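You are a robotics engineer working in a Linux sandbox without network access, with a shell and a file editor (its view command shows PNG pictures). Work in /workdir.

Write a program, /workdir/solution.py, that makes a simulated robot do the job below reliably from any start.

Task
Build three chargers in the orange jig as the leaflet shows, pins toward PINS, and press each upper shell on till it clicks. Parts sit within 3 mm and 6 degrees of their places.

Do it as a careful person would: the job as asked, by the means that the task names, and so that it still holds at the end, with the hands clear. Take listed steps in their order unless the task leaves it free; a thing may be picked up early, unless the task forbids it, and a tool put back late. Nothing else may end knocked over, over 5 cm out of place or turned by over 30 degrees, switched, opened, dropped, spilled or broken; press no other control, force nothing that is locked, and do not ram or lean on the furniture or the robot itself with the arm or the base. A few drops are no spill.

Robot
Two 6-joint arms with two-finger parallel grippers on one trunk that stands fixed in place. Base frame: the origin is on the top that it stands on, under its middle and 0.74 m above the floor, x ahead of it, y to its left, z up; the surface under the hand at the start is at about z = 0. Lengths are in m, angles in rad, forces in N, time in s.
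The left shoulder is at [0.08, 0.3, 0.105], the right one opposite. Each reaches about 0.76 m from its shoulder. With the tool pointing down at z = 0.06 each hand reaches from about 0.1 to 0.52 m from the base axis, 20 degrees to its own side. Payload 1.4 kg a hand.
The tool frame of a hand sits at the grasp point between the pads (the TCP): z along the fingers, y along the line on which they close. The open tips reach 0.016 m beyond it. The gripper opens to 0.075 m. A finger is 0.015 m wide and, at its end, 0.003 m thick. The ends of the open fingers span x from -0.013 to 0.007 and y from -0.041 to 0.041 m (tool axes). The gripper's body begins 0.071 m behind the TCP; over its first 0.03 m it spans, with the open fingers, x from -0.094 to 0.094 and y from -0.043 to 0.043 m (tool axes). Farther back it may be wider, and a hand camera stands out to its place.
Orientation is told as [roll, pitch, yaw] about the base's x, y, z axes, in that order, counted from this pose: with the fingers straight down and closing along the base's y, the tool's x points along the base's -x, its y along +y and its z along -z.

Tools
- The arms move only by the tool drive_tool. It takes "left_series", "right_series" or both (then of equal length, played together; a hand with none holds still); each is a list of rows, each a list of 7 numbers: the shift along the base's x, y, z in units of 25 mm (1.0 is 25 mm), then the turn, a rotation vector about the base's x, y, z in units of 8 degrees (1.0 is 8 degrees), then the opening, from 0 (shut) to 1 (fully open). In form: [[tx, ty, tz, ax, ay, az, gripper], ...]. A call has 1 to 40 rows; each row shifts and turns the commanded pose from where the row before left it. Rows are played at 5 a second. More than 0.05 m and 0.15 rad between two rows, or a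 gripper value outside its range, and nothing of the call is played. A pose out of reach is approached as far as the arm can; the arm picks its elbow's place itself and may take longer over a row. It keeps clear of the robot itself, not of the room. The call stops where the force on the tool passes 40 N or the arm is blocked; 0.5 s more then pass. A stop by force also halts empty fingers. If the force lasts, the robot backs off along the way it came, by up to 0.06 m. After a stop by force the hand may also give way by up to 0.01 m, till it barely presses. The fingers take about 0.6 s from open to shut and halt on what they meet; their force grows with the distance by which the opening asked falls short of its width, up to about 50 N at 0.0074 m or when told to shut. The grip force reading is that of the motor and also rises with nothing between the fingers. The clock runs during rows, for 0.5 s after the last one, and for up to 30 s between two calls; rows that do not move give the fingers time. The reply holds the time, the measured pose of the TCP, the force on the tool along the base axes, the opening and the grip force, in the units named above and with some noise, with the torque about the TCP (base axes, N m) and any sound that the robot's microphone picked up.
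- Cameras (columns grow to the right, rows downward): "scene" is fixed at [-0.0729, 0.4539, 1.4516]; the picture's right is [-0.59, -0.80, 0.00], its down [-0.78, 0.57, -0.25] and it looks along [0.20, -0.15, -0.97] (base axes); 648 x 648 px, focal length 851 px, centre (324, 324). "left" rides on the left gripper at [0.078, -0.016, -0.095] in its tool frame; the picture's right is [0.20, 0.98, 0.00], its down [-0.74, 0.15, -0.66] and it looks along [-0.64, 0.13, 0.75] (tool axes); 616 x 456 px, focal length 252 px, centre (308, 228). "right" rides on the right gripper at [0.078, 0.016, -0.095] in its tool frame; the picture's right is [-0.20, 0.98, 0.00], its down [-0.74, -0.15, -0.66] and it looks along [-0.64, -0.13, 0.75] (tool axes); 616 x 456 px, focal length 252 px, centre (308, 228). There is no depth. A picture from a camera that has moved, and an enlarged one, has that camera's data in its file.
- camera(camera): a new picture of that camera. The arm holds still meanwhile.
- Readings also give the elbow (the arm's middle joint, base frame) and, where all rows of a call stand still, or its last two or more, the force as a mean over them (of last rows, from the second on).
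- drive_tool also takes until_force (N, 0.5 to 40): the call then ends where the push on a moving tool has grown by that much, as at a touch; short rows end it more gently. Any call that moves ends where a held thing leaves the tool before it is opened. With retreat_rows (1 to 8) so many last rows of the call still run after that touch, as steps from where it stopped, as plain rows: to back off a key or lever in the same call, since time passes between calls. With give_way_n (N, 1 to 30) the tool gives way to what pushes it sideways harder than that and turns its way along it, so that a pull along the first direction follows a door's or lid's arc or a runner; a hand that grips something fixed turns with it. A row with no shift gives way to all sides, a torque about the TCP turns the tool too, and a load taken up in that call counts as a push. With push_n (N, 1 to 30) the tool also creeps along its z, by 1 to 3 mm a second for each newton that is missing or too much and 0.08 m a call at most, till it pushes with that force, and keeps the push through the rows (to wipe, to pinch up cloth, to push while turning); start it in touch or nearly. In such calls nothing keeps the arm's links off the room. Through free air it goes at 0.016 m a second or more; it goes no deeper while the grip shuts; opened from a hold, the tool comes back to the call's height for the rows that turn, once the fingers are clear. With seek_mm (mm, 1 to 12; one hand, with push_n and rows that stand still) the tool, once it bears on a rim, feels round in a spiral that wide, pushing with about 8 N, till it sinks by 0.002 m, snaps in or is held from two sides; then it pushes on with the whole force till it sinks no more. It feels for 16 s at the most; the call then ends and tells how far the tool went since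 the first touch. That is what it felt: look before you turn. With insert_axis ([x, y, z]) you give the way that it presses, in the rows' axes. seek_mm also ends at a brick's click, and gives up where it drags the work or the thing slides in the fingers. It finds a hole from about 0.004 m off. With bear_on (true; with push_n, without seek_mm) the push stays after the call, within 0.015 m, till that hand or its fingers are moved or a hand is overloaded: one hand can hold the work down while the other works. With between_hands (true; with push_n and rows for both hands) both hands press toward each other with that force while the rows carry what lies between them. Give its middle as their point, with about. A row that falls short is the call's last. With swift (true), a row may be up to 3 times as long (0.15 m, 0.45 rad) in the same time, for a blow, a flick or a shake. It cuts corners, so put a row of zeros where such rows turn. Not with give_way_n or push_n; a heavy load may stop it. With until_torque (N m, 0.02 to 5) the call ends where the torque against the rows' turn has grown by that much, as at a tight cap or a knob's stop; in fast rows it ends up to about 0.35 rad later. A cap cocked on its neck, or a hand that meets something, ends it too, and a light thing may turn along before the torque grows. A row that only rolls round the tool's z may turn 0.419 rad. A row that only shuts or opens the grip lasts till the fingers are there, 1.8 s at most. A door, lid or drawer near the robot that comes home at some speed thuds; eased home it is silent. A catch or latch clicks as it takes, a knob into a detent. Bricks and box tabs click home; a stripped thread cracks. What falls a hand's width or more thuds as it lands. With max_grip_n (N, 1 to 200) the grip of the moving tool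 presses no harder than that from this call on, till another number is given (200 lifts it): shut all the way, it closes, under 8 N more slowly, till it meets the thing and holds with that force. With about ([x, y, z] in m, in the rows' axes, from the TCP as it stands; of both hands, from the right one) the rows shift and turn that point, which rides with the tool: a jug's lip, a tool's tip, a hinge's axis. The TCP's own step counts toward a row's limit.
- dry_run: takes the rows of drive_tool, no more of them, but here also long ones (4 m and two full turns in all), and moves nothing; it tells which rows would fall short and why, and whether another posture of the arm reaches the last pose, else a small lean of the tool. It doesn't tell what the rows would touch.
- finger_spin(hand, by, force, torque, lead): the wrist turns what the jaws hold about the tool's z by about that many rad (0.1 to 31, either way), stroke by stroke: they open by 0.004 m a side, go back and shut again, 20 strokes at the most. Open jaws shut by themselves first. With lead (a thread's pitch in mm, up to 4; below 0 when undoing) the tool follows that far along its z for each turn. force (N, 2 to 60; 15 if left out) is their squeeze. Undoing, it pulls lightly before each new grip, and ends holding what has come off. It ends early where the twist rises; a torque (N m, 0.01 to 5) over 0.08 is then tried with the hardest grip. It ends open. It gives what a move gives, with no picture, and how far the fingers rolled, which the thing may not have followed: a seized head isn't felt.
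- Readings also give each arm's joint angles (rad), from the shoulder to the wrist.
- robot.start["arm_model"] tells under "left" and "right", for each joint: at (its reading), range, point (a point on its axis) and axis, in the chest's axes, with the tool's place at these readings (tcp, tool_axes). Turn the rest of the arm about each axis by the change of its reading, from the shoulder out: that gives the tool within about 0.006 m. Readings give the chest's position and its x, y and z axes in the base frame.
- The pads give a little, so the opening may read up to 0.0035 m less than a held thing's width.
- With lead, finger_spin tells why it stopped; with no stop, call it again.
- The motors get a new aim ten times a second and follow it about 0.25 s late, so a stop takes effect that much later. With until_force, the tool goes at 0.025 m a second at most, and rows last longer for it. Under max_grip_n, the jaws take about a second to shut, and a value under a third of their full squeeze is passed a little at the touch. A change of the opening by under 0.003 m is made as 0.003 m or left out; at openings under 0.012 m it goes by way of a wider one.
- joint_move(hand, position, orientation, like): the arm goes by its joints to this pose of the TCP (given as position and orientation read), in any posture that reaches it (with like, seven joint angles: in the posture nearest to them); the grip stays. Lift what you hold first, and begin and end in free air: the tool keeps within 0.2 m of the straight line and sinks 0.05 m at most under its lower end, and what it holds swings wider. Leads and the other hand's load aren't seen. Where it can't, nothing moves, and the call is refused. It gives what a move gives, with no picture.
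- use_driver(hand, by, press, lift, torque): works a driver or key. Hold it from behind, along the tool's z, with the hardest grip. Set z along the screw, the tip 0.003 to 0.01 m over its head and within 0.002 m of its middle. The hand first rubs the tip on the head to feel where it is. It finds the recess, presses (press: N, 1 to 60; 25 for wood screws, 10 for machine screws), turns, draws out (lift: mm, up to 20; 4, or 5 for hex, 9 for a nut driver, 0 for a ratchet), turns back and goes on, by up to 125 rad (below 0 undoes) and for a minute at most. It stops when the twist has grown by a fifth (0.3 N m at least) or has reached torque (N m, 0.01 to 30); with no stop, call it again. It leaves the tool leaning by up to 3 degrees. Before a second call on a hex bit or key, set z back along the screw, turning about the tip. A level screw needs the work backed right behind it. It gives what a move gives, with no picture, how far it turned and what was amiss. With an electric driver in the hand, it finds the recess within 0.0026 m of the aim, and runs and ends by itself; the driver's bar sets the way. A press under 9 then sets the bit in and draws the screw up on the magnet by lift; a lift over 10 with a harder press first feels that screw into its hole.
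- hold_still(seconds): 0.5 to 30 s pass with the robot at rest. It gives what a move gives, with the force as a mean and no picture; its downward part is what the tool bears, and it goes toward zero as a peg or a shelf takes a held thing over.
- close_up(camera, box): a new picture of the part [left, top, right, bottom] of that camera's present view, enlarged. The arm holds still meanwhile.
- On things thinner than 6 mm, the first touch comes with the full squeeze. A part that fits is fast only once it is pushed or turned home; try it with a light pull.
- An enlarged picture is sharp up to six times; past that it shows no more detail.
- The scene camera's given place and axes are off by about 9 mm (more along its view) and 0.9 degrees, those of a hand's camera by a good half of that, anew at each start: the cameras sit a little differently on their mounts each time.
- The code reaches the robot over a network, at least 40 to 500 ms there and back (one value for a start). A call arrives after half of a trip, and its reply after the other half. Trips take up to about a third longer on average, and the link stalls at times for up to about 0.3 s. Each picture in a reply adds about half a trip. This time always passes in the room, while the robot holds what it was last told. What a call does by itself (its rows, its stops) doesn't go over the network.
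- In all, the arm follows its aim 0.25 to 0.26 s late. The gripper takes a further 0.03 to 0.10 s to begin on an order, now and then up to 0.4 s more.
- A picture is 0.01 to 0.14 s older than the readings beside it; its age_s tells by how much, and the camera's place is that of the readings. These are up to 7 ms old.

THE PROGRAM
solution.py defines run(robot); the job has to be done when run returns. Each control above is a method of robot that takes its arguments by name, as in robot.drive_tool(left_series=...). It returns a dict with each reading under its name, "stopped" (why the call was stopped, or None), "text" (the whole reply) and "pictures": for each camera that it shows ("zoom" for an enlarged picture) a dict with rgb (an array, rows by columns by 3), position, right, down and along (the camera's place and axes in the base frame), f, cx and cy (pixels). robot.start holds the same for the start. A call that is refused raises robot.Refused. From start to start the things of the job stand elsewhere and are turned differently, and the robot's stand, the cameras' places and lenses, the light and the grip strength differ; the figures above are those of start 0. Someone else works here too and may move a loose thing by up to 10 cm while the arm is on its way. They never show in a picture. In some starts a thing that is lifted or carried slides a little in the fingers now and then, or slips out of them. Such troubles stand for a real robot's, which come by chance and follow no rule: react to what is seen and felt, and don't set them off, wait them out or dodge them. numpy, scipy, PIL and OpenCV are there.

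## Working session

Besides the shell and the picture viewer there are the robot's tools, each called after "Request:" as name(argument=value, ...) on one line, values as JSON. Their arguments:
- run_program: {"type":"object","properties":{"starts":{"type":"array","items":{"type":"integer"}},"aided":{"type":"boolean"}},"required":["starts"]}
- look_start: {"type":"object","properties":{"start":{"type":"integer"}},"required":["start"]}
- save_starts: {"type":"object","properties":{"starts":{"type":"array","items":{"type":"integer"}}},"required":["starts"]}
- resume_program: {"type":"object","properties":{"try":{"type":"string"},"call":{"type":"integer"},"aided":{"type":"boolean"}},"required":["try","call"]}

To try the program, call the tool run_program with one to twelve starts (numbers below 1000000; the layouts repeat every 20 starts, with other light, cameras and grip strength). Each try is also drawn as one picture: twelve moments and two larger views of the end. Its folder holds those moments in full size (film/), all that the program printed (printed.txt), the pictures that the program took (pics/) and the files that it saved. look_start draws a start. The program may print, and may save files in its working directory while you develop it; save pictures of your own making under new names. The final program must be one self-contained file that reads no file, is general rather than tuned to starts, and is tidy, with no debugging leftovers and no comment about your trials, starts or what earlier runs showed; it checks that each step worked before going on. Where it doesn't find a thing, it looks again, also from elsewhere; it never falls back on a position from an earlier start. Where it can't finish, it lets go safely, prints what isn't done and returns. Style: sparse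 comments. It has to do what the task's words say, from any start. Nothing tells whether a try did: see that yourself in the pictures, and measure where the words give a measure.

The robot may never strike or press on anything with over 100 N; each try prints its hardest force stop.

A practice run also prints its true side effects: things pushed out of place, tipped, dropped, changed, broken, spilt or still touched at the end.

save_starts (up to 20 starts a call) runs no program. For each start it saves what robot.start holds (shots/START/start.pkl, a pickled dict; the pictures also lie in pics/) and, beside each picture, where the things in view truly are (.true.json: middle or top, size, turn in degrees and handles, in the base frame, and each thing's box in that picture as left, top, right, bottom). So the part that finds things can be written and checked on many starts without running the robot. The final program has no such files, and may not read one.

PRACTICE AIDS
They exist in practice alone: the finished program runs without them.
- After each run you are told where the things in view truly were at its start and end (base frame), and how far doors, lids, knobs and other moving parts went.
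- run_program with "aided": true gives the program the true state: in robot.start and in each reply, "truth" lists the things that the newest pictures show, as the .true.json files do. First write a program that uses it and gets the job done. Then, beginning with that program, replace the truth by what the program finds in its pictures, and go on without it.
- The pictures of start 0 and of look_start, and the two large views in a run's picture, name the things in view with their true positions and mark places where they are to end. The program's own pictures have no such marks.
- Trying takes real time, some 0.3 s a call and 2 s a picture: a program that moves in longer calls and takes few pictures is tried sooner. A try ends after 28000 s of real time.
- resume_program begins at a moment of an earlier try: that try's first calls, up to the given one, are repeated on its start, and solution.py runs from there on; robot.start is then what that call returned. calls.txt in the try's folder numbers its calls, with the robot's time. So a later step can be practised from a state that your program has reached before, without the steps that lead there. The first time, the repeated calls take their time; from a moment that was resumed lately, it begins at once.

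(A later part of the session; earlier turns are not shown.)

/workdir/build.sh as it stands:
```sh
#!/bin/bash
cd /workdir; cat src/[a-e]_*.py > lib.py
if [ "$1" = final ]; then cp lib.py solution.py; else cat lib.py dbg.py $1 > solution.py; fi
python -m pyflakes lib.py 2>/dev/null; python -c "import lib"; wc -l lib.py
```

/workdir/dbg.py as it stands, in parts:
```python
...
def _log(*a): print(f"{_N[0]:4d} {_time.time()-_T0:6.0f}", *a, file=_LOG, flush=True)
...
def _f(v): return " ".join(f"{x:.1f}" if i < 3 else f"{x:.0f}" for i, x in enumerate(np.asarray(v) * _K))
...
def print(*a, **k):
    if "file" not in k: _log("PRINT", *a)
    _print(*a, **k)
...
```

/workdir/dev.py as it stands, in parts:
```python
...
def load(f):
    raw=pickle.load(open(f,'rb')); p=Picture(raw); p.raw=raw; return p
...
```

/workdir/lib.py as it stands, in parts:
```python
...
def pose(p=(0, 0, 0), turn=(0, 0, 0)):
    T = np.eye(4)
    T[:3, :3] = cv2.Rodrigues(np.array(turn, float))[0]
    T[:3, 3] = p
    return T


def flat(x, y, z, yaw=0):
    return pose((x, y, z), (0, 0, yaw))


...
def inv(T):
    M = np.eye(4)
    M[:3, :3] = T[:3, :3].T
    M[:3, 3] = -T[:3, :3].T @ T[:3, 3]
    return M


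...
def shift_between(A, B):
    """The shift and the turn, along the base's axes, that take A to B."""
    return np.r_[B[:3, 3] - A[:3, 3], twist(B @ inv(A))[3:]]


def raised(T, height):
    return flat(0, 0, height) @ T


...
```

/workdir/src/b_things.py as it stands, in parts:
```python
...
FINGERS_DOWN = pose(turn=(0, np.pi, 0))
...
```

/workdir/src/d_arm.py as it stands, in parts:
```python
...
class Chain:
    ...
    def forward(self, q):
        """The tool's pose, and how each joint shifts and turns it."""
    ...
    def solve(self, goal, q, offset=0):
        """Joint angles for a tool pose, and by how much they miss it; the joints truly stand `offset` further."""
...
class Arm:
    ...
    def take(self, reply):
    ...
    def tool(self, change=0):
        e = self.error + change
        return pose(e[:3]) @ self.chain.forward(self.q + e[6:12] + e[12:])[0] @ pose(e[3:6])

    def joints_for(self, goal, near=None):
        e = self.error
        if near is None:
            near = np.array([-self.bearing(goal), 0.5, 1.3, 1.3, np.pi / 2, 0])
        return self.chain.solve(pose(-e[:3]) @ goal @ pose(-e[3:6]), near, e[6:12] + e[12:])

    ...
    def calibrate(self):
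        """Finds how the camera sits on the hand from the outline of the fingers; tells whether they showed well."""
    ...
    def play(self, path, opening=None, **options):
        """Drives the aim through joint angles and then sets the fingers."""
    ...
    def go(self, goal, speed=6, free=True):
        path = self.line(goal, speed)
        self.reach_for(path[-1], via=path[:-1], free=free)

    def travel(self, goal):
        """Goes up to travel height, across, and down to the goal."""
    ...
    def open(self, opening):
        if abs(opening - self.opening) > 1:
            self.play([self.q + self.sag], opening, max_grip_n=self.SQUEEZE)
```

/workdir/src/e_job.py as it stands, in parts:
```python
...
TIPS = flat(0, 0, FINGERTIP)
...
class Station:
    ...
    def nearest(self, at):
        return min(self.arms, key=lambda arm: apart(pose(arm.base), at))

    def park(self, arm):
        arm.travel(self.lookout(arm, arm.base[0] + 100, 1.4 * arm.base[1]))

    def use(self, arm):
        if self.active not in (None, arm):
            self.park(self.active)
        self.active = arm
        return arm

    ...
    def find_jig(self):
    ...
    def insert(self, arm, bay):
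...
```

```bash
cd /workdir && grep -n "" runs/024_start24/log.txt | awk -F: '{split($2,a," "); if (a[1]>=878 && a[1]<=925) print}' | grep -v "unlike" | cut -d: -f2- | cut -c1-200
```

```text
 878   1800   TEXT ['heard: snap'] None
 882   1809 PRESSED True [262.34 -40.98  78.31]
 882   1809 STOCK upper shell 
 882   1809 PICK right upper shell[ 233.86 -286.08    4.  ] 
 883   1810    r open 62.1 -> 62.1 0.1
 884   1815    r move20 111111 at [ 234.2 -288.7   34.8] miss -0.5 2.7 17.0 48 -13 -6 | dq [-22. -43. -35.  60. -46. -17.] sag [ -7. -40.   5.  -3. -17.   9.] F [-2.3, 0.9, -0.1] w 62.1
 885   1816     best #885 upper shell 0.96/196 at [ 228.5  -287.72    4.16] d -5.2 -2.1 0.2 -8 7 1
 885   1816     fit #885 upper shell 0.87/187 at [ 228.52 -287.79    4.09] d -5.2 -2.1 0.1 -9 -20 -3141
 886   1819    r move4 111111 at [ 232.2 -289.1   42.9] miss -3.9 1.4 9.0 43 17 -8 | dq [-26. -14. -23.  49. -44. -17.] sag [-13. -40.  -0.   3. -22.   3.] F [0.5, -0.1, -0.8] w 62.1
 887   1820     best #887 upper shell 0.95/187 at [ 228.93 -287.38    4.1 ] d 0.5 0.4 0.1 -7 7 -0
 887   1820     fit #887 upper shell 0.88/176 at [ 228.95 -287.44    4.04] d 0.5 0.3 0.0 10 19 3141
 888   1822    r move3 111111 at [ 233.  -290.2   44.2] miss -4.3 2.8 7.7 31 16 -1 | dq [-10. -13. -19.  44. -32.  -8.] sag [-16. -40.  -6.   8. -27.   1.] F [0.1, 0.7, -1.4] w 62.1
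 889   1823     best #889 upper shell 0.95/185 at [ 228.61 -287.45    4.19] d -0.3 -0.1 0.2 -7 6 0
 889   1823     fit #889 upper shell 0.87/176 at [ 228.62 -287.5     4.14] d -0.2 -0.1 0.1 9 16 3141
 890   1825    r move2 111111 at [ 234.2 -290.6   46.5] miss -5.8 3.1 5.4 26 23 -6 | dq [ -6.  -8. -12.  41. -29.   1.] sag [-18. -40. -10.  13. -33.   1.] F [-1.8, 0.4, -1.3] w 62.1
 891   1828    r move6 111111 at [ 237.3 -290.5   20.1] miss -8.8 2.9 2.8 17 15 -4 | dq [  2. -24.  13.  25. -18.   7.] sag [-17. -40.  -5.  18. -38.   3.] F [-2.6, -1.8, 11.4] w 61.9
 892   1829    r move0 010111 at [ 236.8 -289.5   20.8] miss -7.9 2.0 2.4 21 29 9 | dq [ -3.  -7.   2.  32. -24. -12.] sag [-17. -40.  -5.  24. -40.  -1.] F [1.3, -2.3, 3.4] w 62.1
 893   1831    r move0 010111 at [ 236.5 -289.    20.9] miss -7.5 1.6 2.3 19 30 -4 | dq [ -6.  -4.  -0.  32. -22.  -2.] sag [-17. -40.  -5.  29. -40.  -2.] F [0.4, -1.7, 1.8] w 62.1
 894   1832    r move0 110110 at [ 235.3 -288.5   20.8] miss -6.3 1.2 2.4 11 24 1 | dq [ -2.  -5.  -1.  29. -13.  -3.] sag [-18. -40.  -5.  34. -40.  -2.] F [0.6, -0.1, 2.3] w 62.1
 895   1834    r move0 010111 at [ 235.1 -288.    20.8] miss -6.2 0.7 2.3 9 23 -3 | dq [ -3.  -6.  -0.  28. -12.  -0.] sag [-18. -40.  -5.  39. -40.  -2.] F [3.3, -1.5, 4.3] w 62.1
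 896   1836    r move0 110110 at [ 234.8 -288.5   20.9] miss -5.9 1.1 2.2 12 20 -1 | dq [ -2.  -8.   1.  25. -14.  -2.] sag [-19. -40.  -5.  40. -40.  -2.] F [0.9, -0.7, 1.8] w 62.1
 896   1836 PRINT the fingers didn't get down beside the upper shell; trying again
 896   1836 RECOVER right
 897   1838    r open 70.1 -> 69.7 0.0
 897   1838 STOCK upper shell 
 898   1841    r move8 111111 at [ 246.1 -292.1  119.8] miss -1.5 0.8 15.2 32 -4 -2 | dq [-18. -13. -50.  55. -32. -16.] sag [-13. -40.  -0.   3. -22.   3.] F [-1.8, 2.0, -0.8] w 70.2
 899   1844     best #899 upper shell 1.00/82 at [ 227.73 -289.28    4.17] d -2.1 0.4 0.2 -4 4 -77
 899   1845     best #899 upper shell 1.00/82 at [ 227.72 -289.28    4.18] d 4.8 -0.3 0.2 -4 4 -77
 900   1848     best #900 upper shell 0.96/165 at [ 227.93 -289.43    3.58] d 0.2 -0.1 -0.6 -8 -2 -1
 900   1848     fit #900 upper shell 0.91/159 at [ 227.5  -289.42    3.86] d -0.2 -0.2 -0.3 -23 17 3141
 900   1848 SPOT [('upp', 240, -210, 4), ('upp', 228, -289, 4)]
 903   1850 PICK right upper shell[ 227.93 -289.43    4.  ] 
 904   1851    r open 62.1 -> 62.3 0.1
 905   1854    r move6 111111 at [ 230.  -294.9   34.2] miss -2.3 5.5 17.6 49 -8 -5 | dq [-11. -45. -37.  68. -48.  -6.] sag [-16. -40.  -6.   8. -27.   1.] F [-1.9, 1.5, 0.5] w 62.3
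 906   1856     best #906 upper shell 0.96/179 at [ 228.41 -287.61    3.72] d 0.3 1.9 -0.3 -10 8 0
 906   1856     fit #906 upper shell 0.87/170 at [ 228.43 -287.67    3.65] d 0.4 1.8 -0.3 11 23 3141
 907   1858    r move5 111111 at [ 233.8 -288.5   45.4] miss -5.4 0.8 6.6 22 20 9 | dq [-10. -11. -14.  43. -24. -19.] sag [-20. -40. -11.  13. -33.  -4.] F [-1.2, 0.5, -1.8] w 62.3
 908   1860     best #908 upper shell 0.95/181 at [ 228.99 -288.68    4.25] d 0.5 -1.0 0.2 -7 7 -3
 908   1860     fit #908 upper shell 0.87/172 at [ 229.   -288.73    4.19] d 0.5 -1.1 0.2 10 17 3138
 909   1862    r move2 111111 at [ 233.9 -290.6   47.5] miss -5.1 1.9 4.4 12 18 2 | dq [  1.  -8.  -9.  34. -13.  -1.] sag [-19. -40. -14.  18. -37.  -4.] F [-0.2, 1.4, -2.4] w 62.3
 910   1863     best #910 upper shell 0.96/183 at [ 228.66 -288.74    4.04] d -0.2 -0.1 0.0 -6 6 0
 910   1863     fit #910 upper shell 0.87/174 at [ 228.67 -288.79    3.99] d -0.1 -0.1 -0.0 9 16 3141
 911   1865    r move2 111111 at [ 232.1 -287.    48.5] miss -3.5 -1.8 3.5 11 13 -19 | dq [-19.  -7.  -6.  25. -12.   0.] sag [-25. -40. -16.  24. -40.  -4.] F [-0.5, -0.5, -1.0] w 62.3
 912   1868    r move6 111111 at [ 236.5 -290.4   20.2] miss -7.9 1.5 2.7 11 2 -1 | dq [  1. -34.  20.  15. -11.   2.] sag [-24. -40. -11.  29. -40.  -4.] F [-1.2, 1.1, 11.5] w 62.3
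 913   1869    r move0 010110 at [ 236.1 -289.6   20.9] miss -6.8 0.8 2.3 12 22 -4 | dq [ -5.  -9.   3.  27. -14.  -1.] sag [-24. -40. -11.  34. -40.  -4.] F [-0.3, 0.0, 0.0] w 62.6
 914   1871    r move0 010111 at [ 234.1 -289.7   21.3] miss -4.8 1.1 1.9 6 16 -0 | dq [ 2. -6.  0. 21. -7.  2.] sag [-24. -40. -11.  39. -40.  -3.] F [-1.8, -1.4, 1.1] w 62.3
 915   1872    r move0 010110 at [ 231.1 -289.4   20.8] miss -1.7 0.8 2.3 9 3 1 | dq [-2. -9. -1. 12. -9. -3.] sag [-24. -40. -11.  40. -40.  -3.] F [-1.0, -0.1, 1.3] w 62.3
 916   1874    r move0 010110 at [ 231.1 -289.4   20.9] miss -1.8 0.8 2.1 6 1 -0 | dq [  0. -10.   0.  10.  -6.   0.] sag [-24. -40. -11.  40. -40.  -3.] F [-1.1, -0.3, 1.7] w 62.3
 917   1876    r move0 010110 at [ 231.  -289.3   20.9] miss -1.7 0.7 2.1 6 1 -1 | dq [-1. -9. -0. 11. -6.  0.] sag [-24. -40. -11.  40. -40.  -3.] F [-1.3, -0.5, 0.5] w 62.6
 918   1880    r open 0 -> 45.8 30.9
 919   1882     fit #919 upper shell 0.95/206 at [ 228.7  -289.7     3.24] d 0.1 0.1 -0.8 2 7 2
 919   1882 INSERT right 1
 920   1896   TEXT ['right hand out of reach, approached as far as the arm can: row 29 (row 29: joint 4 at its end (1 is at the shoulder); short by 0.009 m and 0.0 rad)'] None
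 920   1896    r move30 111111 at [303.6  18.2  84.7] miss -6.9 21.3 -18.7 24 -32 1 | dq [  45.    3.   63. -105.    7.   44.] sag [-19. -39.  -5.  35. -38.   2.] F [-4.4, -5.6, -2.7] w 45.5
 921   1898     fit #921 jig 0.88/301 at [290.29  39.52  12.15] d -1.7 -0.5 0.2 -4 1 2
 921   1898     fit #921 upper shell 0.82/127 at [300.8   18.1   64.91] d 0.5 0.1 -2.6 4 -49 1
 921   1898   bay 1 upper shell off 8.2 -21.4 42.2 -15 -18 -2 grip -4.8 -0.0 -0.6 6 79 3
 921   1898 HOOD right 1
 922   1906    r move14 111111 OFF -8.5 3.2 12.6 91 -39 -0 miss 6.1 -5.3 4.8 -1 -16 -0 F [1.9, 1.7, -1.4]
 923   1907    r move0 110101 OFF -2.8 -5.3 17.0 88 -40 -7 miss 0.3 2.8 0.3 9 -6 7 F [0.5, 0.7, -2.2]
 924   1909    r move0 000111 OFF -2.0 1.5 18.3 112 -45 3 miss 0.0 -3.6 -1.1 -9 4 -4 F [-2.3, -3.2, -0.4]
 925   1911    r move0 000111 OFF -2.2 -3.9 16.4 81 -50 -4 miss -0.0 1.4 1.4 12 4 4 F [-1.4, -2.6, -0.3]
```

```bash
cd /workdir && cat > tmp/pr.py <<'EOF'
import sys, pickle, numpy as np
np.set_printoptions(precision=1, suppress=True, linewidth=200)
rec = pickle.load(open(f"runs/{sys.argv[1]}/rec.pkl","rb"))
a,b = int(sys.argv[2]), int(sys.argv[3])
for i,(name,kw,rep) in enumerate(rec["calls"],1):
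    if a<=i<=b and name=="drive_tool":
        h = "left" if "left_series" in kw else "right"
        rows=np.array(kw[h+"_series"])
        print(i,h[0],len(rows),{k:v for k,v in kw.items() if "series" not in k},"sum",rows[:,:3].sum(0)*25,"pos",np.array(rep[h+"_position"])*1000,"ori",np.array(rep[h+"_orientation"])*1000,"F",rep[h+"_force"],[l for l in rep["text"].split("\n") if l and not l.startswith(("left_","right_","chest","time_s"))])
EOF
python tmp/pr.py 024_start24 884 912
```

```text
884 r 22 {} sum [ -26.9 -246.9  -40.3] pos [ 249.7 -277.4   34.3] ori [-66.   0. -91.] F [-2.3, 0.9, -0.1] ["right joints allow a turn about the tool's z of: [1.92, -2.443]"]
886 r 6 {} sum [-0.7  0.1 11.5] pos [ 247.5 -277.9   41.9] ori [-59. -28. -87.] F [0.5, -0.1, -0.8] ["right joints allow a turn about the tool's z of: [1.92, -2.443]"]
888 r 5 {} sum [ 0.9 -0.1  2. ] pos [ 248.3 -278.9   43.2] ori [-47. -26. -94.] F [0.1, 0.7, -1.4] ["right joints allow a turn about the tool's z of: [1.92, -2.443]"]
890 r 4 {} sum [0.1 0.1 2. ] pos [ 249.5 -279.3   45.6] ori [-42. -33. -89.] F [-1.8, 0.4, -1.3] ["right joints allow a turn about the tool's z of: [1.92, -2.443]"]
891 r 8 {} sum [ -4.4   0.3 -40.5] pos [ 252.7 -279.1   19.4] ori [-33. -24. -91.] F [-2.6, -1.8, 11.4] ["right joints allow a turn about the tool's z of: [1.92, -2.443]"]
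892 r 2 {} sum [0.5 4.3 9.9] pos [ 252.2 -278.1   20.1] ori [ -35.  -23. -105.] F [1.3, -2.3, 3.4] ["right joints allow a turn about the tool's z of: [1.92, -2.443]"]
893 r 2 {} sum [-1.7 -0.6  0.3] pos [ 251.9 -277.6   20.2] ori [-37. -23. -92.] F [0.4, -1.7, 1.8] ["right joints allow a turn about the tool's z of: [1.92, -2.443]"]
894 r 2 {} sum [-1.3 -1.1  0.4] pos [ 250.7 -277.1   20.1] ori [-31. -17. -98.] F [0.6, -0.1, 2.3] ["right joints allow a turn about the tool's z of: [1.92, -2.443]"]
895 r 2 {} sum [-1.8  1.1  0.2] pos [ 250.5 -276.6   20.1] ori [-31. -17. -92.] F [3.3, -1.5, 4.3] ["right joints allow a turn about the tool's z of: [1.92, -2.443]"]
896 r 2 {} sum [-0.9 -1.3  0.3] pos [ 250.2 -277.1   20.2] ori [-32. -14. -96.] F [0.9, -0.7, 1.8] ["right joints allow a turn about the tool's z of: [1.92, -2.443]"]
897 r 2 {'max_grip_n': 32} sum [ 14.1  -2.7 -10.2] pos [ 251.6 -280.4   20.2] ori [-63. -21. -89.] F [-3.0, -3.6, 11.7] ["right joints allow a turn about the tool's z of: [1.92, -2.443]"]
898 r 10 {} sum [  6.2  -2.9 113.7] pos [ 261.  -280.6  119.1] ori [-51.   0.  31.] F [-1.8, 2.0, -0.8] ["right joints allow a turn about the tool's z of: [2.094, -2.269]"]
904 r 2 {'max_grip_n': 32} sum [  1.   -1.4 -13.4] pos [ 264.3 -281.9  109.7] ori [-82. -17.  33.] F [0.7, -0.6, 0.8] ["right joints allow a turn about the tool's z of: [2.094, -2.269]"]
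905 r 8 {} sum [-17.7  -2.2 -76.1] pos [ 245.3 -283.7   33.3] ori [-68.  -3. -91.] F [-1.9, 1.5, 0.5] ["right joints allow a turn about the tool's z of: [1.92, -2.443]"]
907 r 7 {} sum [ 6.2  8.1 15.4] pos [ 248.9 -277.2   44. ] ori [ -38.  -28. -105.] F [-1.2, 0.5, -1.8] ["right joints allow a turn about the tool's z of: [1.92, -2.443]"]
909 r 4 {} sum [ 0.6 -1.8  2.1] pos [ 249.1 -279.3   46.4] ori [ -28.  -26. -101.] F [-0.2, 1.4, -2.4] ["right joints allow a turn about the tool's z of: [1.92, -2.443]"]
911 r 4 {} sum [-0.9  4.5  1.2] pos [ 247.3 -275.7   47.4] ori [-28. -21. -80.] F [-0.5, -0.5, -1.0] ["right joints allow a turn about the tool's z of: [1.92, -2.443]"]
912 r 8 {} sum [ -5.6  -4.4 -43.6] pos [ 251.8 -279.    19.3] ori [-29. -10. -98.] F [-1.2, 1.1, 11.5] ["right joints allow a turn about the tool's z of: [1.92, -2.443]"]
```

```bash
cd /workdir && python tmp/pr.py 024_start24 856 884 | cut -c1-190; grep -n "" runs/024_start24/log.txt | awk -F: '{split($2,a," "); if (a[1]>=850 && a[1]<=882) print}' | grep -v "unlike" | cut -d: -f2- | cut -c1-200
```

```text
856 r 3 {} sum [ 0.   0.  22.5] pos [303.5 -26.9  57.4] ori [ 51. -28. -58.] F [-2.6, -5.3, 18.8] ["right joints allow a turn about the tool's z of: [1.222, -2.967]"]
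857 r 3 {} sum [ 0.   0.  22.5] pos [304.  -26.7  58.5] ori [ 30. -21. -54.] F [-5.1, -6.1, 6.0] ["right joints allow a turn about the tool's z of: [1.222, -2.967]"]
858 r 3 {} sum [ 0.   0.  22.5] pos [303.8 -26.8  65.4] ori [  4. -26. -49.] F [-4.8, -5.1, -0.5] ["right joints allow a turn about the tool's z of: [1.222, -2.967]"]
859 r 12 {} sum [ 27.2  -1.4 -11.4] pos [322.1 -27.5  57.9] ori [-52.  31. -17.] F [-5.3, -2.6, 2.3] ["right joints allow a turn about the tool's z of: [1.222, -2.967]"]
860 r 2 {} sum [ 1.2 -0.7  7.8] pos [325.8 -29.2  58.3] ori [-44.  26.   2.] F [1.8, 2.9, 2.4] ["right joints allow a turn about the tool's z of: [1.222, -2.793]"]
861 r 2 {} sum [0.2 2.5 2.3] pos [327.6 -29.1  58.3] ori [-44.  17.  14.] F [-1.1, -2.3, 0.0] ["right joints allow a turn about the tool's z of: [1.222, -2.793]"]
862 r 2 {} sum [1.4 1.7 2.4] pos [330.7 -27.5  58.6] ori [-40.   0.   0.] F [3.2, 2.5, 0.7] ["right joints allow a turn about the tool's z of: [1.222, -2.967]"]
863 r 10 {'push_n': 12} sum [0 0 0] pos [330.6 -27.6  57.1] ori [-24. -16.  -2.] F [3.7, 2.8, 11.6] ["right joints allow a turn about the tool's z of: [1.222, -2.967]"]
864 r 10 {'push_n': 20} sum [0 0 0] pos [330.  -27.6  55.5] ori [  3. -23.  -7.] F [2.6, 1.1, 18.8] ["right joints allow a turn about the tool's z of: [1.222, -2.967]"]
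865 r 10 {'push_n': 25} sum [0 0 0] pos [329.1 -26.6  54.6] ori [ 23. -21.  -9.] F [0.8, -0.7, 25.1] ["right joints allow a turn about the tool's z of: [1.222, -2.967]"]
866 r 10 {'push_n': 30} sum [0 0 0] pos [328.2 -27.8  52.6] ori [ 28. -16. -11.] F [0.4, -1.8, 29.3] ["right joints allow a turn about the tool's z of: [1.222, -2.967]"]
867 r 3 {} sum [ 0.   0.  22.5] pos [329.2 -27.   55. ] ori [ 31. -18. -11.] F [-4.5, -4.8, 18.1] ["right joints allow a turn about the tool's z of: [1.222, -2.793]"]
868 r 3 {} sum [ 0.   0.  22.5] pos [329.5 -27.1  56.5] ori [ 21. -11.  -9.] F [-5.6, -5.4, 8.6] ["right joints allow a turn about the tool's z of: [1.222, -2.793]"]
869 r 3 {} sum [ 0.   0.  22.5] pos [336.2 -27.3  58.4] ori [-16. -33.  -7.] F [-4.9, -4.7, -1.0] ["right joints allow a turn about the tool's z of: [1.222, -2.967]"]
870 r 3 {} sum [ 0.   0.  22.5] pos [336.6 -28.1  77.2] ori [-21. -32.  -7.] F [0.1, -1.0, -1.2] ["right joints allow a turn about the tool's z of: [1.222, -2.967]"]
871 r 24 {} sum [-59.5   3.6 -20.6] pos [294.6 -21.4  60.3] ori [  4. -67. -19.] F [5.5, 1.7, 4.8] ["right joints allow a turn about the tool's z of: [1.222, -2.967]"]
872 r 2 {} sum [-1.6 -1.5  2.6] pos [283.2 -24.9  61.4] ori [ -5.  -9. -19.] F [1.1, -0.5, 1.7] ["right joints allow a turn about the tool's z of: [1.222, -2.967]"]
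873 r 2 {} sum [-0.  -1.8 -0.5] pos [282.4 -25.8  60.9] ori [-10.  -4. -32.] F [1.8, 1.0, 2.8] ["right joints allow a turn about the tool's z of: [1.222, -2.967]"]
874 r 2 {} sum [-1.   0.9 -0.1] pos [281.4 -25.5  61.1] ori [-8. -7. 31.] F [-0.6, -2.2, 1.1] ["right joints allow a turn about the tool's z of: [1.222, -2.967]"]
875 r 10 {'push_n': 12} sum [0 0 0] pos [281.3 -24.8  56.1] ori [  0. -12.  33.] F [2.9, 0.8, 10.7] ["right joints allow a turn about the tool's z of: [1.222, -2.967]"]
876 r 10 {'push_n': 20} sum [0 0 0] pos [280.8 -24.8  54.9] ori [ 18. -25.  35.] F [2.9, 0.9, 20.9] ["right joints allow a turn about the tool's z of: [1.222, -2.967]"]
877 r 10 {'push_n': 25} sum [0 0 0] pos [280.6 -24.9  54. ] ori [ 28. -26.  33.] F [3.0, -0.4, 24.7] ["right joints allow a turn about the tool's z of: [1.222, -2.967]"]
878 r 10 {'push_n': 30} sum [0 0 0] pos [279.4 -26.2  50.5] ori [ 35. -21.  33.] F [1.6, -2.5, 29.1] ["right joints allow a turn about the tool's z of: [1.222, -2.967]", 'heard: snap']
879 r 3 {} sum [ 0.   0.  22.5] pos [281.1 -24.9  54. ] ori [ 37. -23.  33.] F [-0.7, -6.1, 17.7] ["right joints allow a turn about the tool's z of: [1.222, -2.967]"]
880 r 3 {} sum [ 0.   0.  22.5] pos [281.2 -25.3  55.5] ori [ 23. -23.  38.] F [-1.7, -6.3, 6.6] ["right joints allow a turn about the tool's z of: [1.222, -2.967]"]
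881 r 3 {} sum [ 0.   0.  22.5] pos [276.4 -30.3  62.5] ori [-10.   7.  42.] F [-3.5, -5.7, -0.8] ["right joints allow a turn about the tool's z of: [1.222, -2.967]"]
882 r 3 {} sum [ 0.   0.  22.5] pos [275.3 -29.8  79.5] ori [-19.  18.  45.] F [-2.3, -1.8, -3.3] ["right joints allow a turn about the tool's z of: [1.222, -2.967]"]
883 r 2 {'max_grip_n': 32} sum [ 1.4 -3.  -9.1] pos [277.  -31.3  74.7] ori [-38.  16.  47.] F [-1.5, -1.4, 0.2] ["right joints allow a turn about the tool's z of: [1.222, -2.967]"]
884 r 22 {} sum [ -26.9 -246.9  -40.3] pos [ 249.7 -277.4   34.3] ori [-66.   0. -91.] F [-2.3, 0.9, -0.1] ["right joints allow a turn about the tool's z of: [1.92, -2.443]"]
 850   1698    r move0 010111 at [291.8 -39.5  58.7] miss 0.9 1.4 3.1 15 -5 1 | dq [-2. -9.  0. -5. -7. -3.] sag [  1. -17.  -0.  -4.  -7.   5.] F [0.7, 1.8, -0.2] w 0.0
 851   1700    r move0 010001 at [292.1 -39.   58.7] miss 0.1 1.0 3.3 7 -6 -6 | dq [ 1. -8. -2.  1. -1.  6.] sag [  1. -20.  -0.  -4.  -7.   7.] F [2.5, 2.3, -0.1] w 0.0
 858   1728 PRESSED False [290.82 -38.65  63.95]
 858   1728    r open 0 -> 0.0 20.7
 859   1733    r move10 111111 at [309.1 -39.8  56.1] miss 8.3 1.8 5.7 41 -48 -4 | dq [-10. -37.  26. -52.   2.  -5.] sag [ -2. -25.   5.  -9.  -6.   5.] F [-5.3, -2.6, 2.3] w 0.0
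 860   1736    r move0 110101 at [312.8 -41.6  56.4] miss 5.0 3.5 5.7 26 -31 -4 | dq [ -2. -20.   2. -23.   1.   3.] sag [ -3. -30.   5. -15.  -6.   6.] F [1.8, 2.9, 2.4] w 0.0
 861   1738    r move0 010101 at [314.7 -41.5  56.4] miss 3.1 3.5 5.6 28 -22 4 | dq [ -1. -18.   2. -19.  -6.  -4.] sag [ -3. -36.   5. -20.  -6.   4.] F [-1.1, -2.3, 0.0] w 0.0
 862   1740    r move0 010101 at [317.8 -40.   56.7] miss 0.0 2.0 5.3 17 -7 -5 | dq [  0. -14.  -1.  -2.  -8.   5.] sag [ -3. -40.   5. -21.  -6.   6.] F [3.2, 2.5, 0.7] w 0.0
 870   1768 PRESSED False [323.75 -40.64  75.27]
 870   1768    r open 0 -> 0.0 21.0
 871   1776    r move22 111111 at [281.6 -33.1  58.9] miss -14.0 -5.3 2.7 -12 50 -3 | dq [  4. -12.  14.  42. -28.   8.] sag [ -1. -40.  10. -15. -11.   9.] F [5.5, 1.7, 4.8] w 0.0
 872   1778    r move0 010111 at [270.2 -36.3  60.1] miss -2.3 -1.4 2.4 -4 5 -8 | dq [ 1. -7.  1. 12. -0.  9.] sag [ -1. -40.  10. -11. -12.  12.] F [1.1, -0.5, 1.7] w 0.0
 873   1779    r move0 010101 at [269.3 -37.2  59.7] miss -1.4 -0.8 2.3 -2 2 -2 | dq [ 1. -5. -2. 10.  0.  3.] sag [ -1. -40.  10.  -8. -12.  13.] F [1.8, 1.0, 2.8] w 0.0
 874   1781    r move0 110001 at [268.4 -36.9  59.8] miss -0.5 -1.1 1.9 2 -1 -4 | dq [-2. -8.  4.  2. -1.  2.] sag [ -2. -40.  10.  -8. -12.  14.] F [-0.6, -2.2, 1.1] w 0.0
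 878   1800   TEXT ['heard: snap'] None
 882   1809 PRESSED True [262.34 -40.98  78.31]
 882   1809 STOCK upper shell 
 882   1809 PICK right upper shell[ 233.86 -286.08    4.  ] 
```

```bash
cd /workdir && cat > x5.py <<'EOF'

def _run(robot):
    s = Station(robot)
    for arm in s.arms: s.calibrate(arm)
    s.find_jig()
    arm = s.use(s.nearest(s.jig.at))
    arm.open(0)
    spot = s.jig.at @ flat(0, 0, 6) @ TIPS @ FINGERS_DOWN
    def tour(tag):
        _log("TOUR", tag)
        for d in ((0, 0, 40), (40, 60, 60), (-40, -60, 60), (0, 0, 40)):
            arm.go(pose(d) @ spot, 12)
    arm.travel(raised(spot, 40))
    tour("a"); tour("b")
    arm.go(spot, 4)
    _log("PLAIN")
    start = arm.aim
    top = arm.chain.forward(start)[0]
    try:
        for depth in range(15, 100, 8):
            arm.play([arm.chain.solve(raised(top, -depth), arm.aim)[0]] * 3)
            _log(depth, arm.tool()[:3, 3], arm.reply[arm.name + "_force"], arm.reply[arm.name + "_orientation"])
            if arm.reply[arm.name + "_force"][2] > 30: break
        arm.play([arm.chain.solve(raised(top, -d), arm.aim)[0] for d in np.linspace(depth, -5, 8)])
    except Trouble as t: _log(t)
    tour("c")
    for k in range(3):
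        arm.go(spot, 4)
        drive = lambda rows, **o: arm.take(robot.drive_tool(**{arm.name + "_series": rows}, **o))
        for f in (12, 20, 25, 30):
            drive([[0] * 7] * 10, push_n=f)
            _log(f, arm.tool()[:3, 3], arm.reply[arm.name + "_force"], arm.reply[arm.name + "_orientation"])
        if k == 0:
            for _ in range(4): drive([[0, 0, 0.3, 0, 0, 0, 0]] * 3)
        q = arm.joints_for(raised(spot, 30))[0] + arm.sag
        T = arm.chain.forward(q)[0]
        like = np.insert(q, 2, 0).tolist()
        try:
            arm.take(robot.joint_move(hand=arm.name, position=(T[:3, 3] / 1000).tolist(), orientation=Rot.from_matrix((T @ inv(FINGERS_DOWN))[:3, :3]).as_euler("xyz").tolist(), like=like))
            _log("JM", arm.reply["text"], _f(shift_between(arm.read, T)))
            arm.aim = q
        except Exception as e: _log("JM failed", e); break
        tour("d")
    s.park(arm)
EOF
./build.sh x5.py
```

```text
1255 lib.py
```

Request:
run_program(starts=[24,3])

```text
start 24: the program ran to its end; ended at 204 s after 80 calls; force stops 0; side effects: none; picture: runs/025_start24/film.png
truly, at the start (base frame, m): lower shell middle [0.262, 0.272, 0.009], turned -105.0 degrees; charger board middle [0.376, 0.242, 0.013], turned -105.0 degrees; pin block middle [0.354, -0.206, 0.014], turned -94.0 degrees; port block middle [0.444, 0.224, 0.014], turned -105.0 degrees; heat shield middle [0.42, -0.211, 0.013], turned -94.0 degrees; lower shell middle [0.281, 0.346, 0.009], turned -105.0 degrees; charger board middle [0.395, 0.315, 0.013], turned -105.0 degrees; pin block middle [0.349, -0.282, 0.014], turned -94.0 degrees; port block middle [0.464, 0.297, 0.014], turned -105.0 degrees; heat shield middle [0.414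, -0.287, 0.013], turned -94.0 degrees; lower shell middle [0.301, 0.419, 0.009], turned -105.0 degrees; charger board middle [0.415, 0.389, 0.013], turned -105.0 degrees; pin block middle [0.343, -0.358, 0.014], turned -94.0 degrees; port block middle [0.483, 0.371, 0.014], turned -105.0 degrees; heat shield middle [0.408, -0.363, 0.013], turned -94.0 degrees; upper shell middle [0.25, -0.198, 0.013], turned -94.0 degrees
truly, at the end (base frame, m): lower shell middle [0.262, 0.272, 0.009], turned -105.0 degrees; charger board middle [0.376, 0.242, 0.013], turned -105.0 degrees; pin block middle [0.354, -0.206, 0.014], turned -94.0 degrees; port block middle [0.444, 0.224, 0.014], turned -105.0 degrees; heat shield middle [0.42, -0.211, 0.013], turned -94.0 degrees; lower shell middle [0.281, 0.346, 0.009], turned -105.0 degrees; charger board middle [0.395, 0.315, 0.013], turned -105.0 degrees; pin block middle [0.349, -0.282, 0.014], turned -94.0 degrees; port block middle [0.464, 0.297, 0.014], turned -105.0 degrees; heat shield middle [0.414, -0.287, 0.013], turned -94.0 degrees; lower shell middle [0.301, 0.419, 0.009], turned -105.0 degrees; charger board middle [0.415, 0.389, 0.013], turned -105.0 degrees; pin block middle [0.343, -0.358, 0.014], turned -94.0 degrees; port block middle [0.483, 0.371, 0.014], turned -105.0 degrees; heat shield middle [0.408, -0.363, 0.013], turned -94.0 degrees; upper shell middle [0.25, -0.198, 0.013], turned -94.0 degrees
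real 177 s, cpu 4 s

start 3: the program ran to its end; ended at 202 s after 78 calls; force stops 0; side effects: none; picture: runs/025_start3/film.png
truly, at the start (base frame, m): lower shell middle [0.245, 0.472, 0.009], turned -103.0 degrees; charger board middle [0.36, 0.445, 0.013], turned -103.0 degrees; pin block middle [0.278, 0.033, 0.014], turned -71.0 degrees; port block middle [0.429, 0.429, 0.014], turned -103.0 degrees; heat shield middle [0.34, 0.054, 0.013], turned -71.0 degrees; lower shell middle [0.262, 0.546, 0.009], turned -103.0 degrees; charger board middle [0.377, 0.519, 0.013], turned -103.0 degrees; pin block middle [0.302, -0.039, 0.014], turned -71.0 degrees; port block middle [0.446, 0.503, 0.014], turned -103.0 degrees; heat shield middle [0.365, -0.018, 0.013], turned -71.0 degrees; lower shell middle [0.28, 0.62, 0.009], turned -103.0 degrees; charger board middle [0.395, 0.593, 0.013], turned -103.0 degrees; pin block middle [0.327, -0.111, 0.014], turned -71.0 degrees; port block middle [0.464, 0.577, 0.014], turned -103.0 degrees; heat shield middle [0.389, -0.09, 0.013], turned -71.0 degrees; upper shell middle [0.179, 0.0, 0.013], turned -71.0 degrees
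truly, at the end (base frame, m): lower shell middle [0.245, 0.472, 0.009], turned -103.0 degrees; charger board middle [0.36, 0.445, 0.013], turned -103.0 degrees; pin block middle [0.278, 0.033, 0.014], turned -71.0 degrees; port block middle [0.429, 0.429, 0.014], turned -103.0 degrees; heat shield middle [0.34, 0.054, 0.013], turned -71.0 degrees; lower shell middle [0.262, 0.546, 0.009], turned -103.0 degrees; charger board middle [0.377, 0.519, 0.013], turned -103.0 degrees; pin block middle [0.302, -0.039, 0.014], turned -71.0 degrees; port block middle [0.446, 0.503, 0.014], turned -103.0 degrees; heat shield middle [0.365, -0.018, 0.013], turned -71.0 degrees; lower shell middle [0.28, 0.62, 0.009], turned -103.0 degrees; charger board middle [0.395, 0.593, 0.013], turned -103.0 degrees; pin block middle [0.327, -0.111, 0.014], turned -71.0 degrees; port block middle [0.464, 0.577, 0.014], turned -103.0 degrees; heat shield middle [0.389, -0.09, 0.013], turned -71.0 degrees; upper shell middle [0.179, 0.0, 0.013], turned -71.0 degrees
real 177 s, cpu 4 s
```

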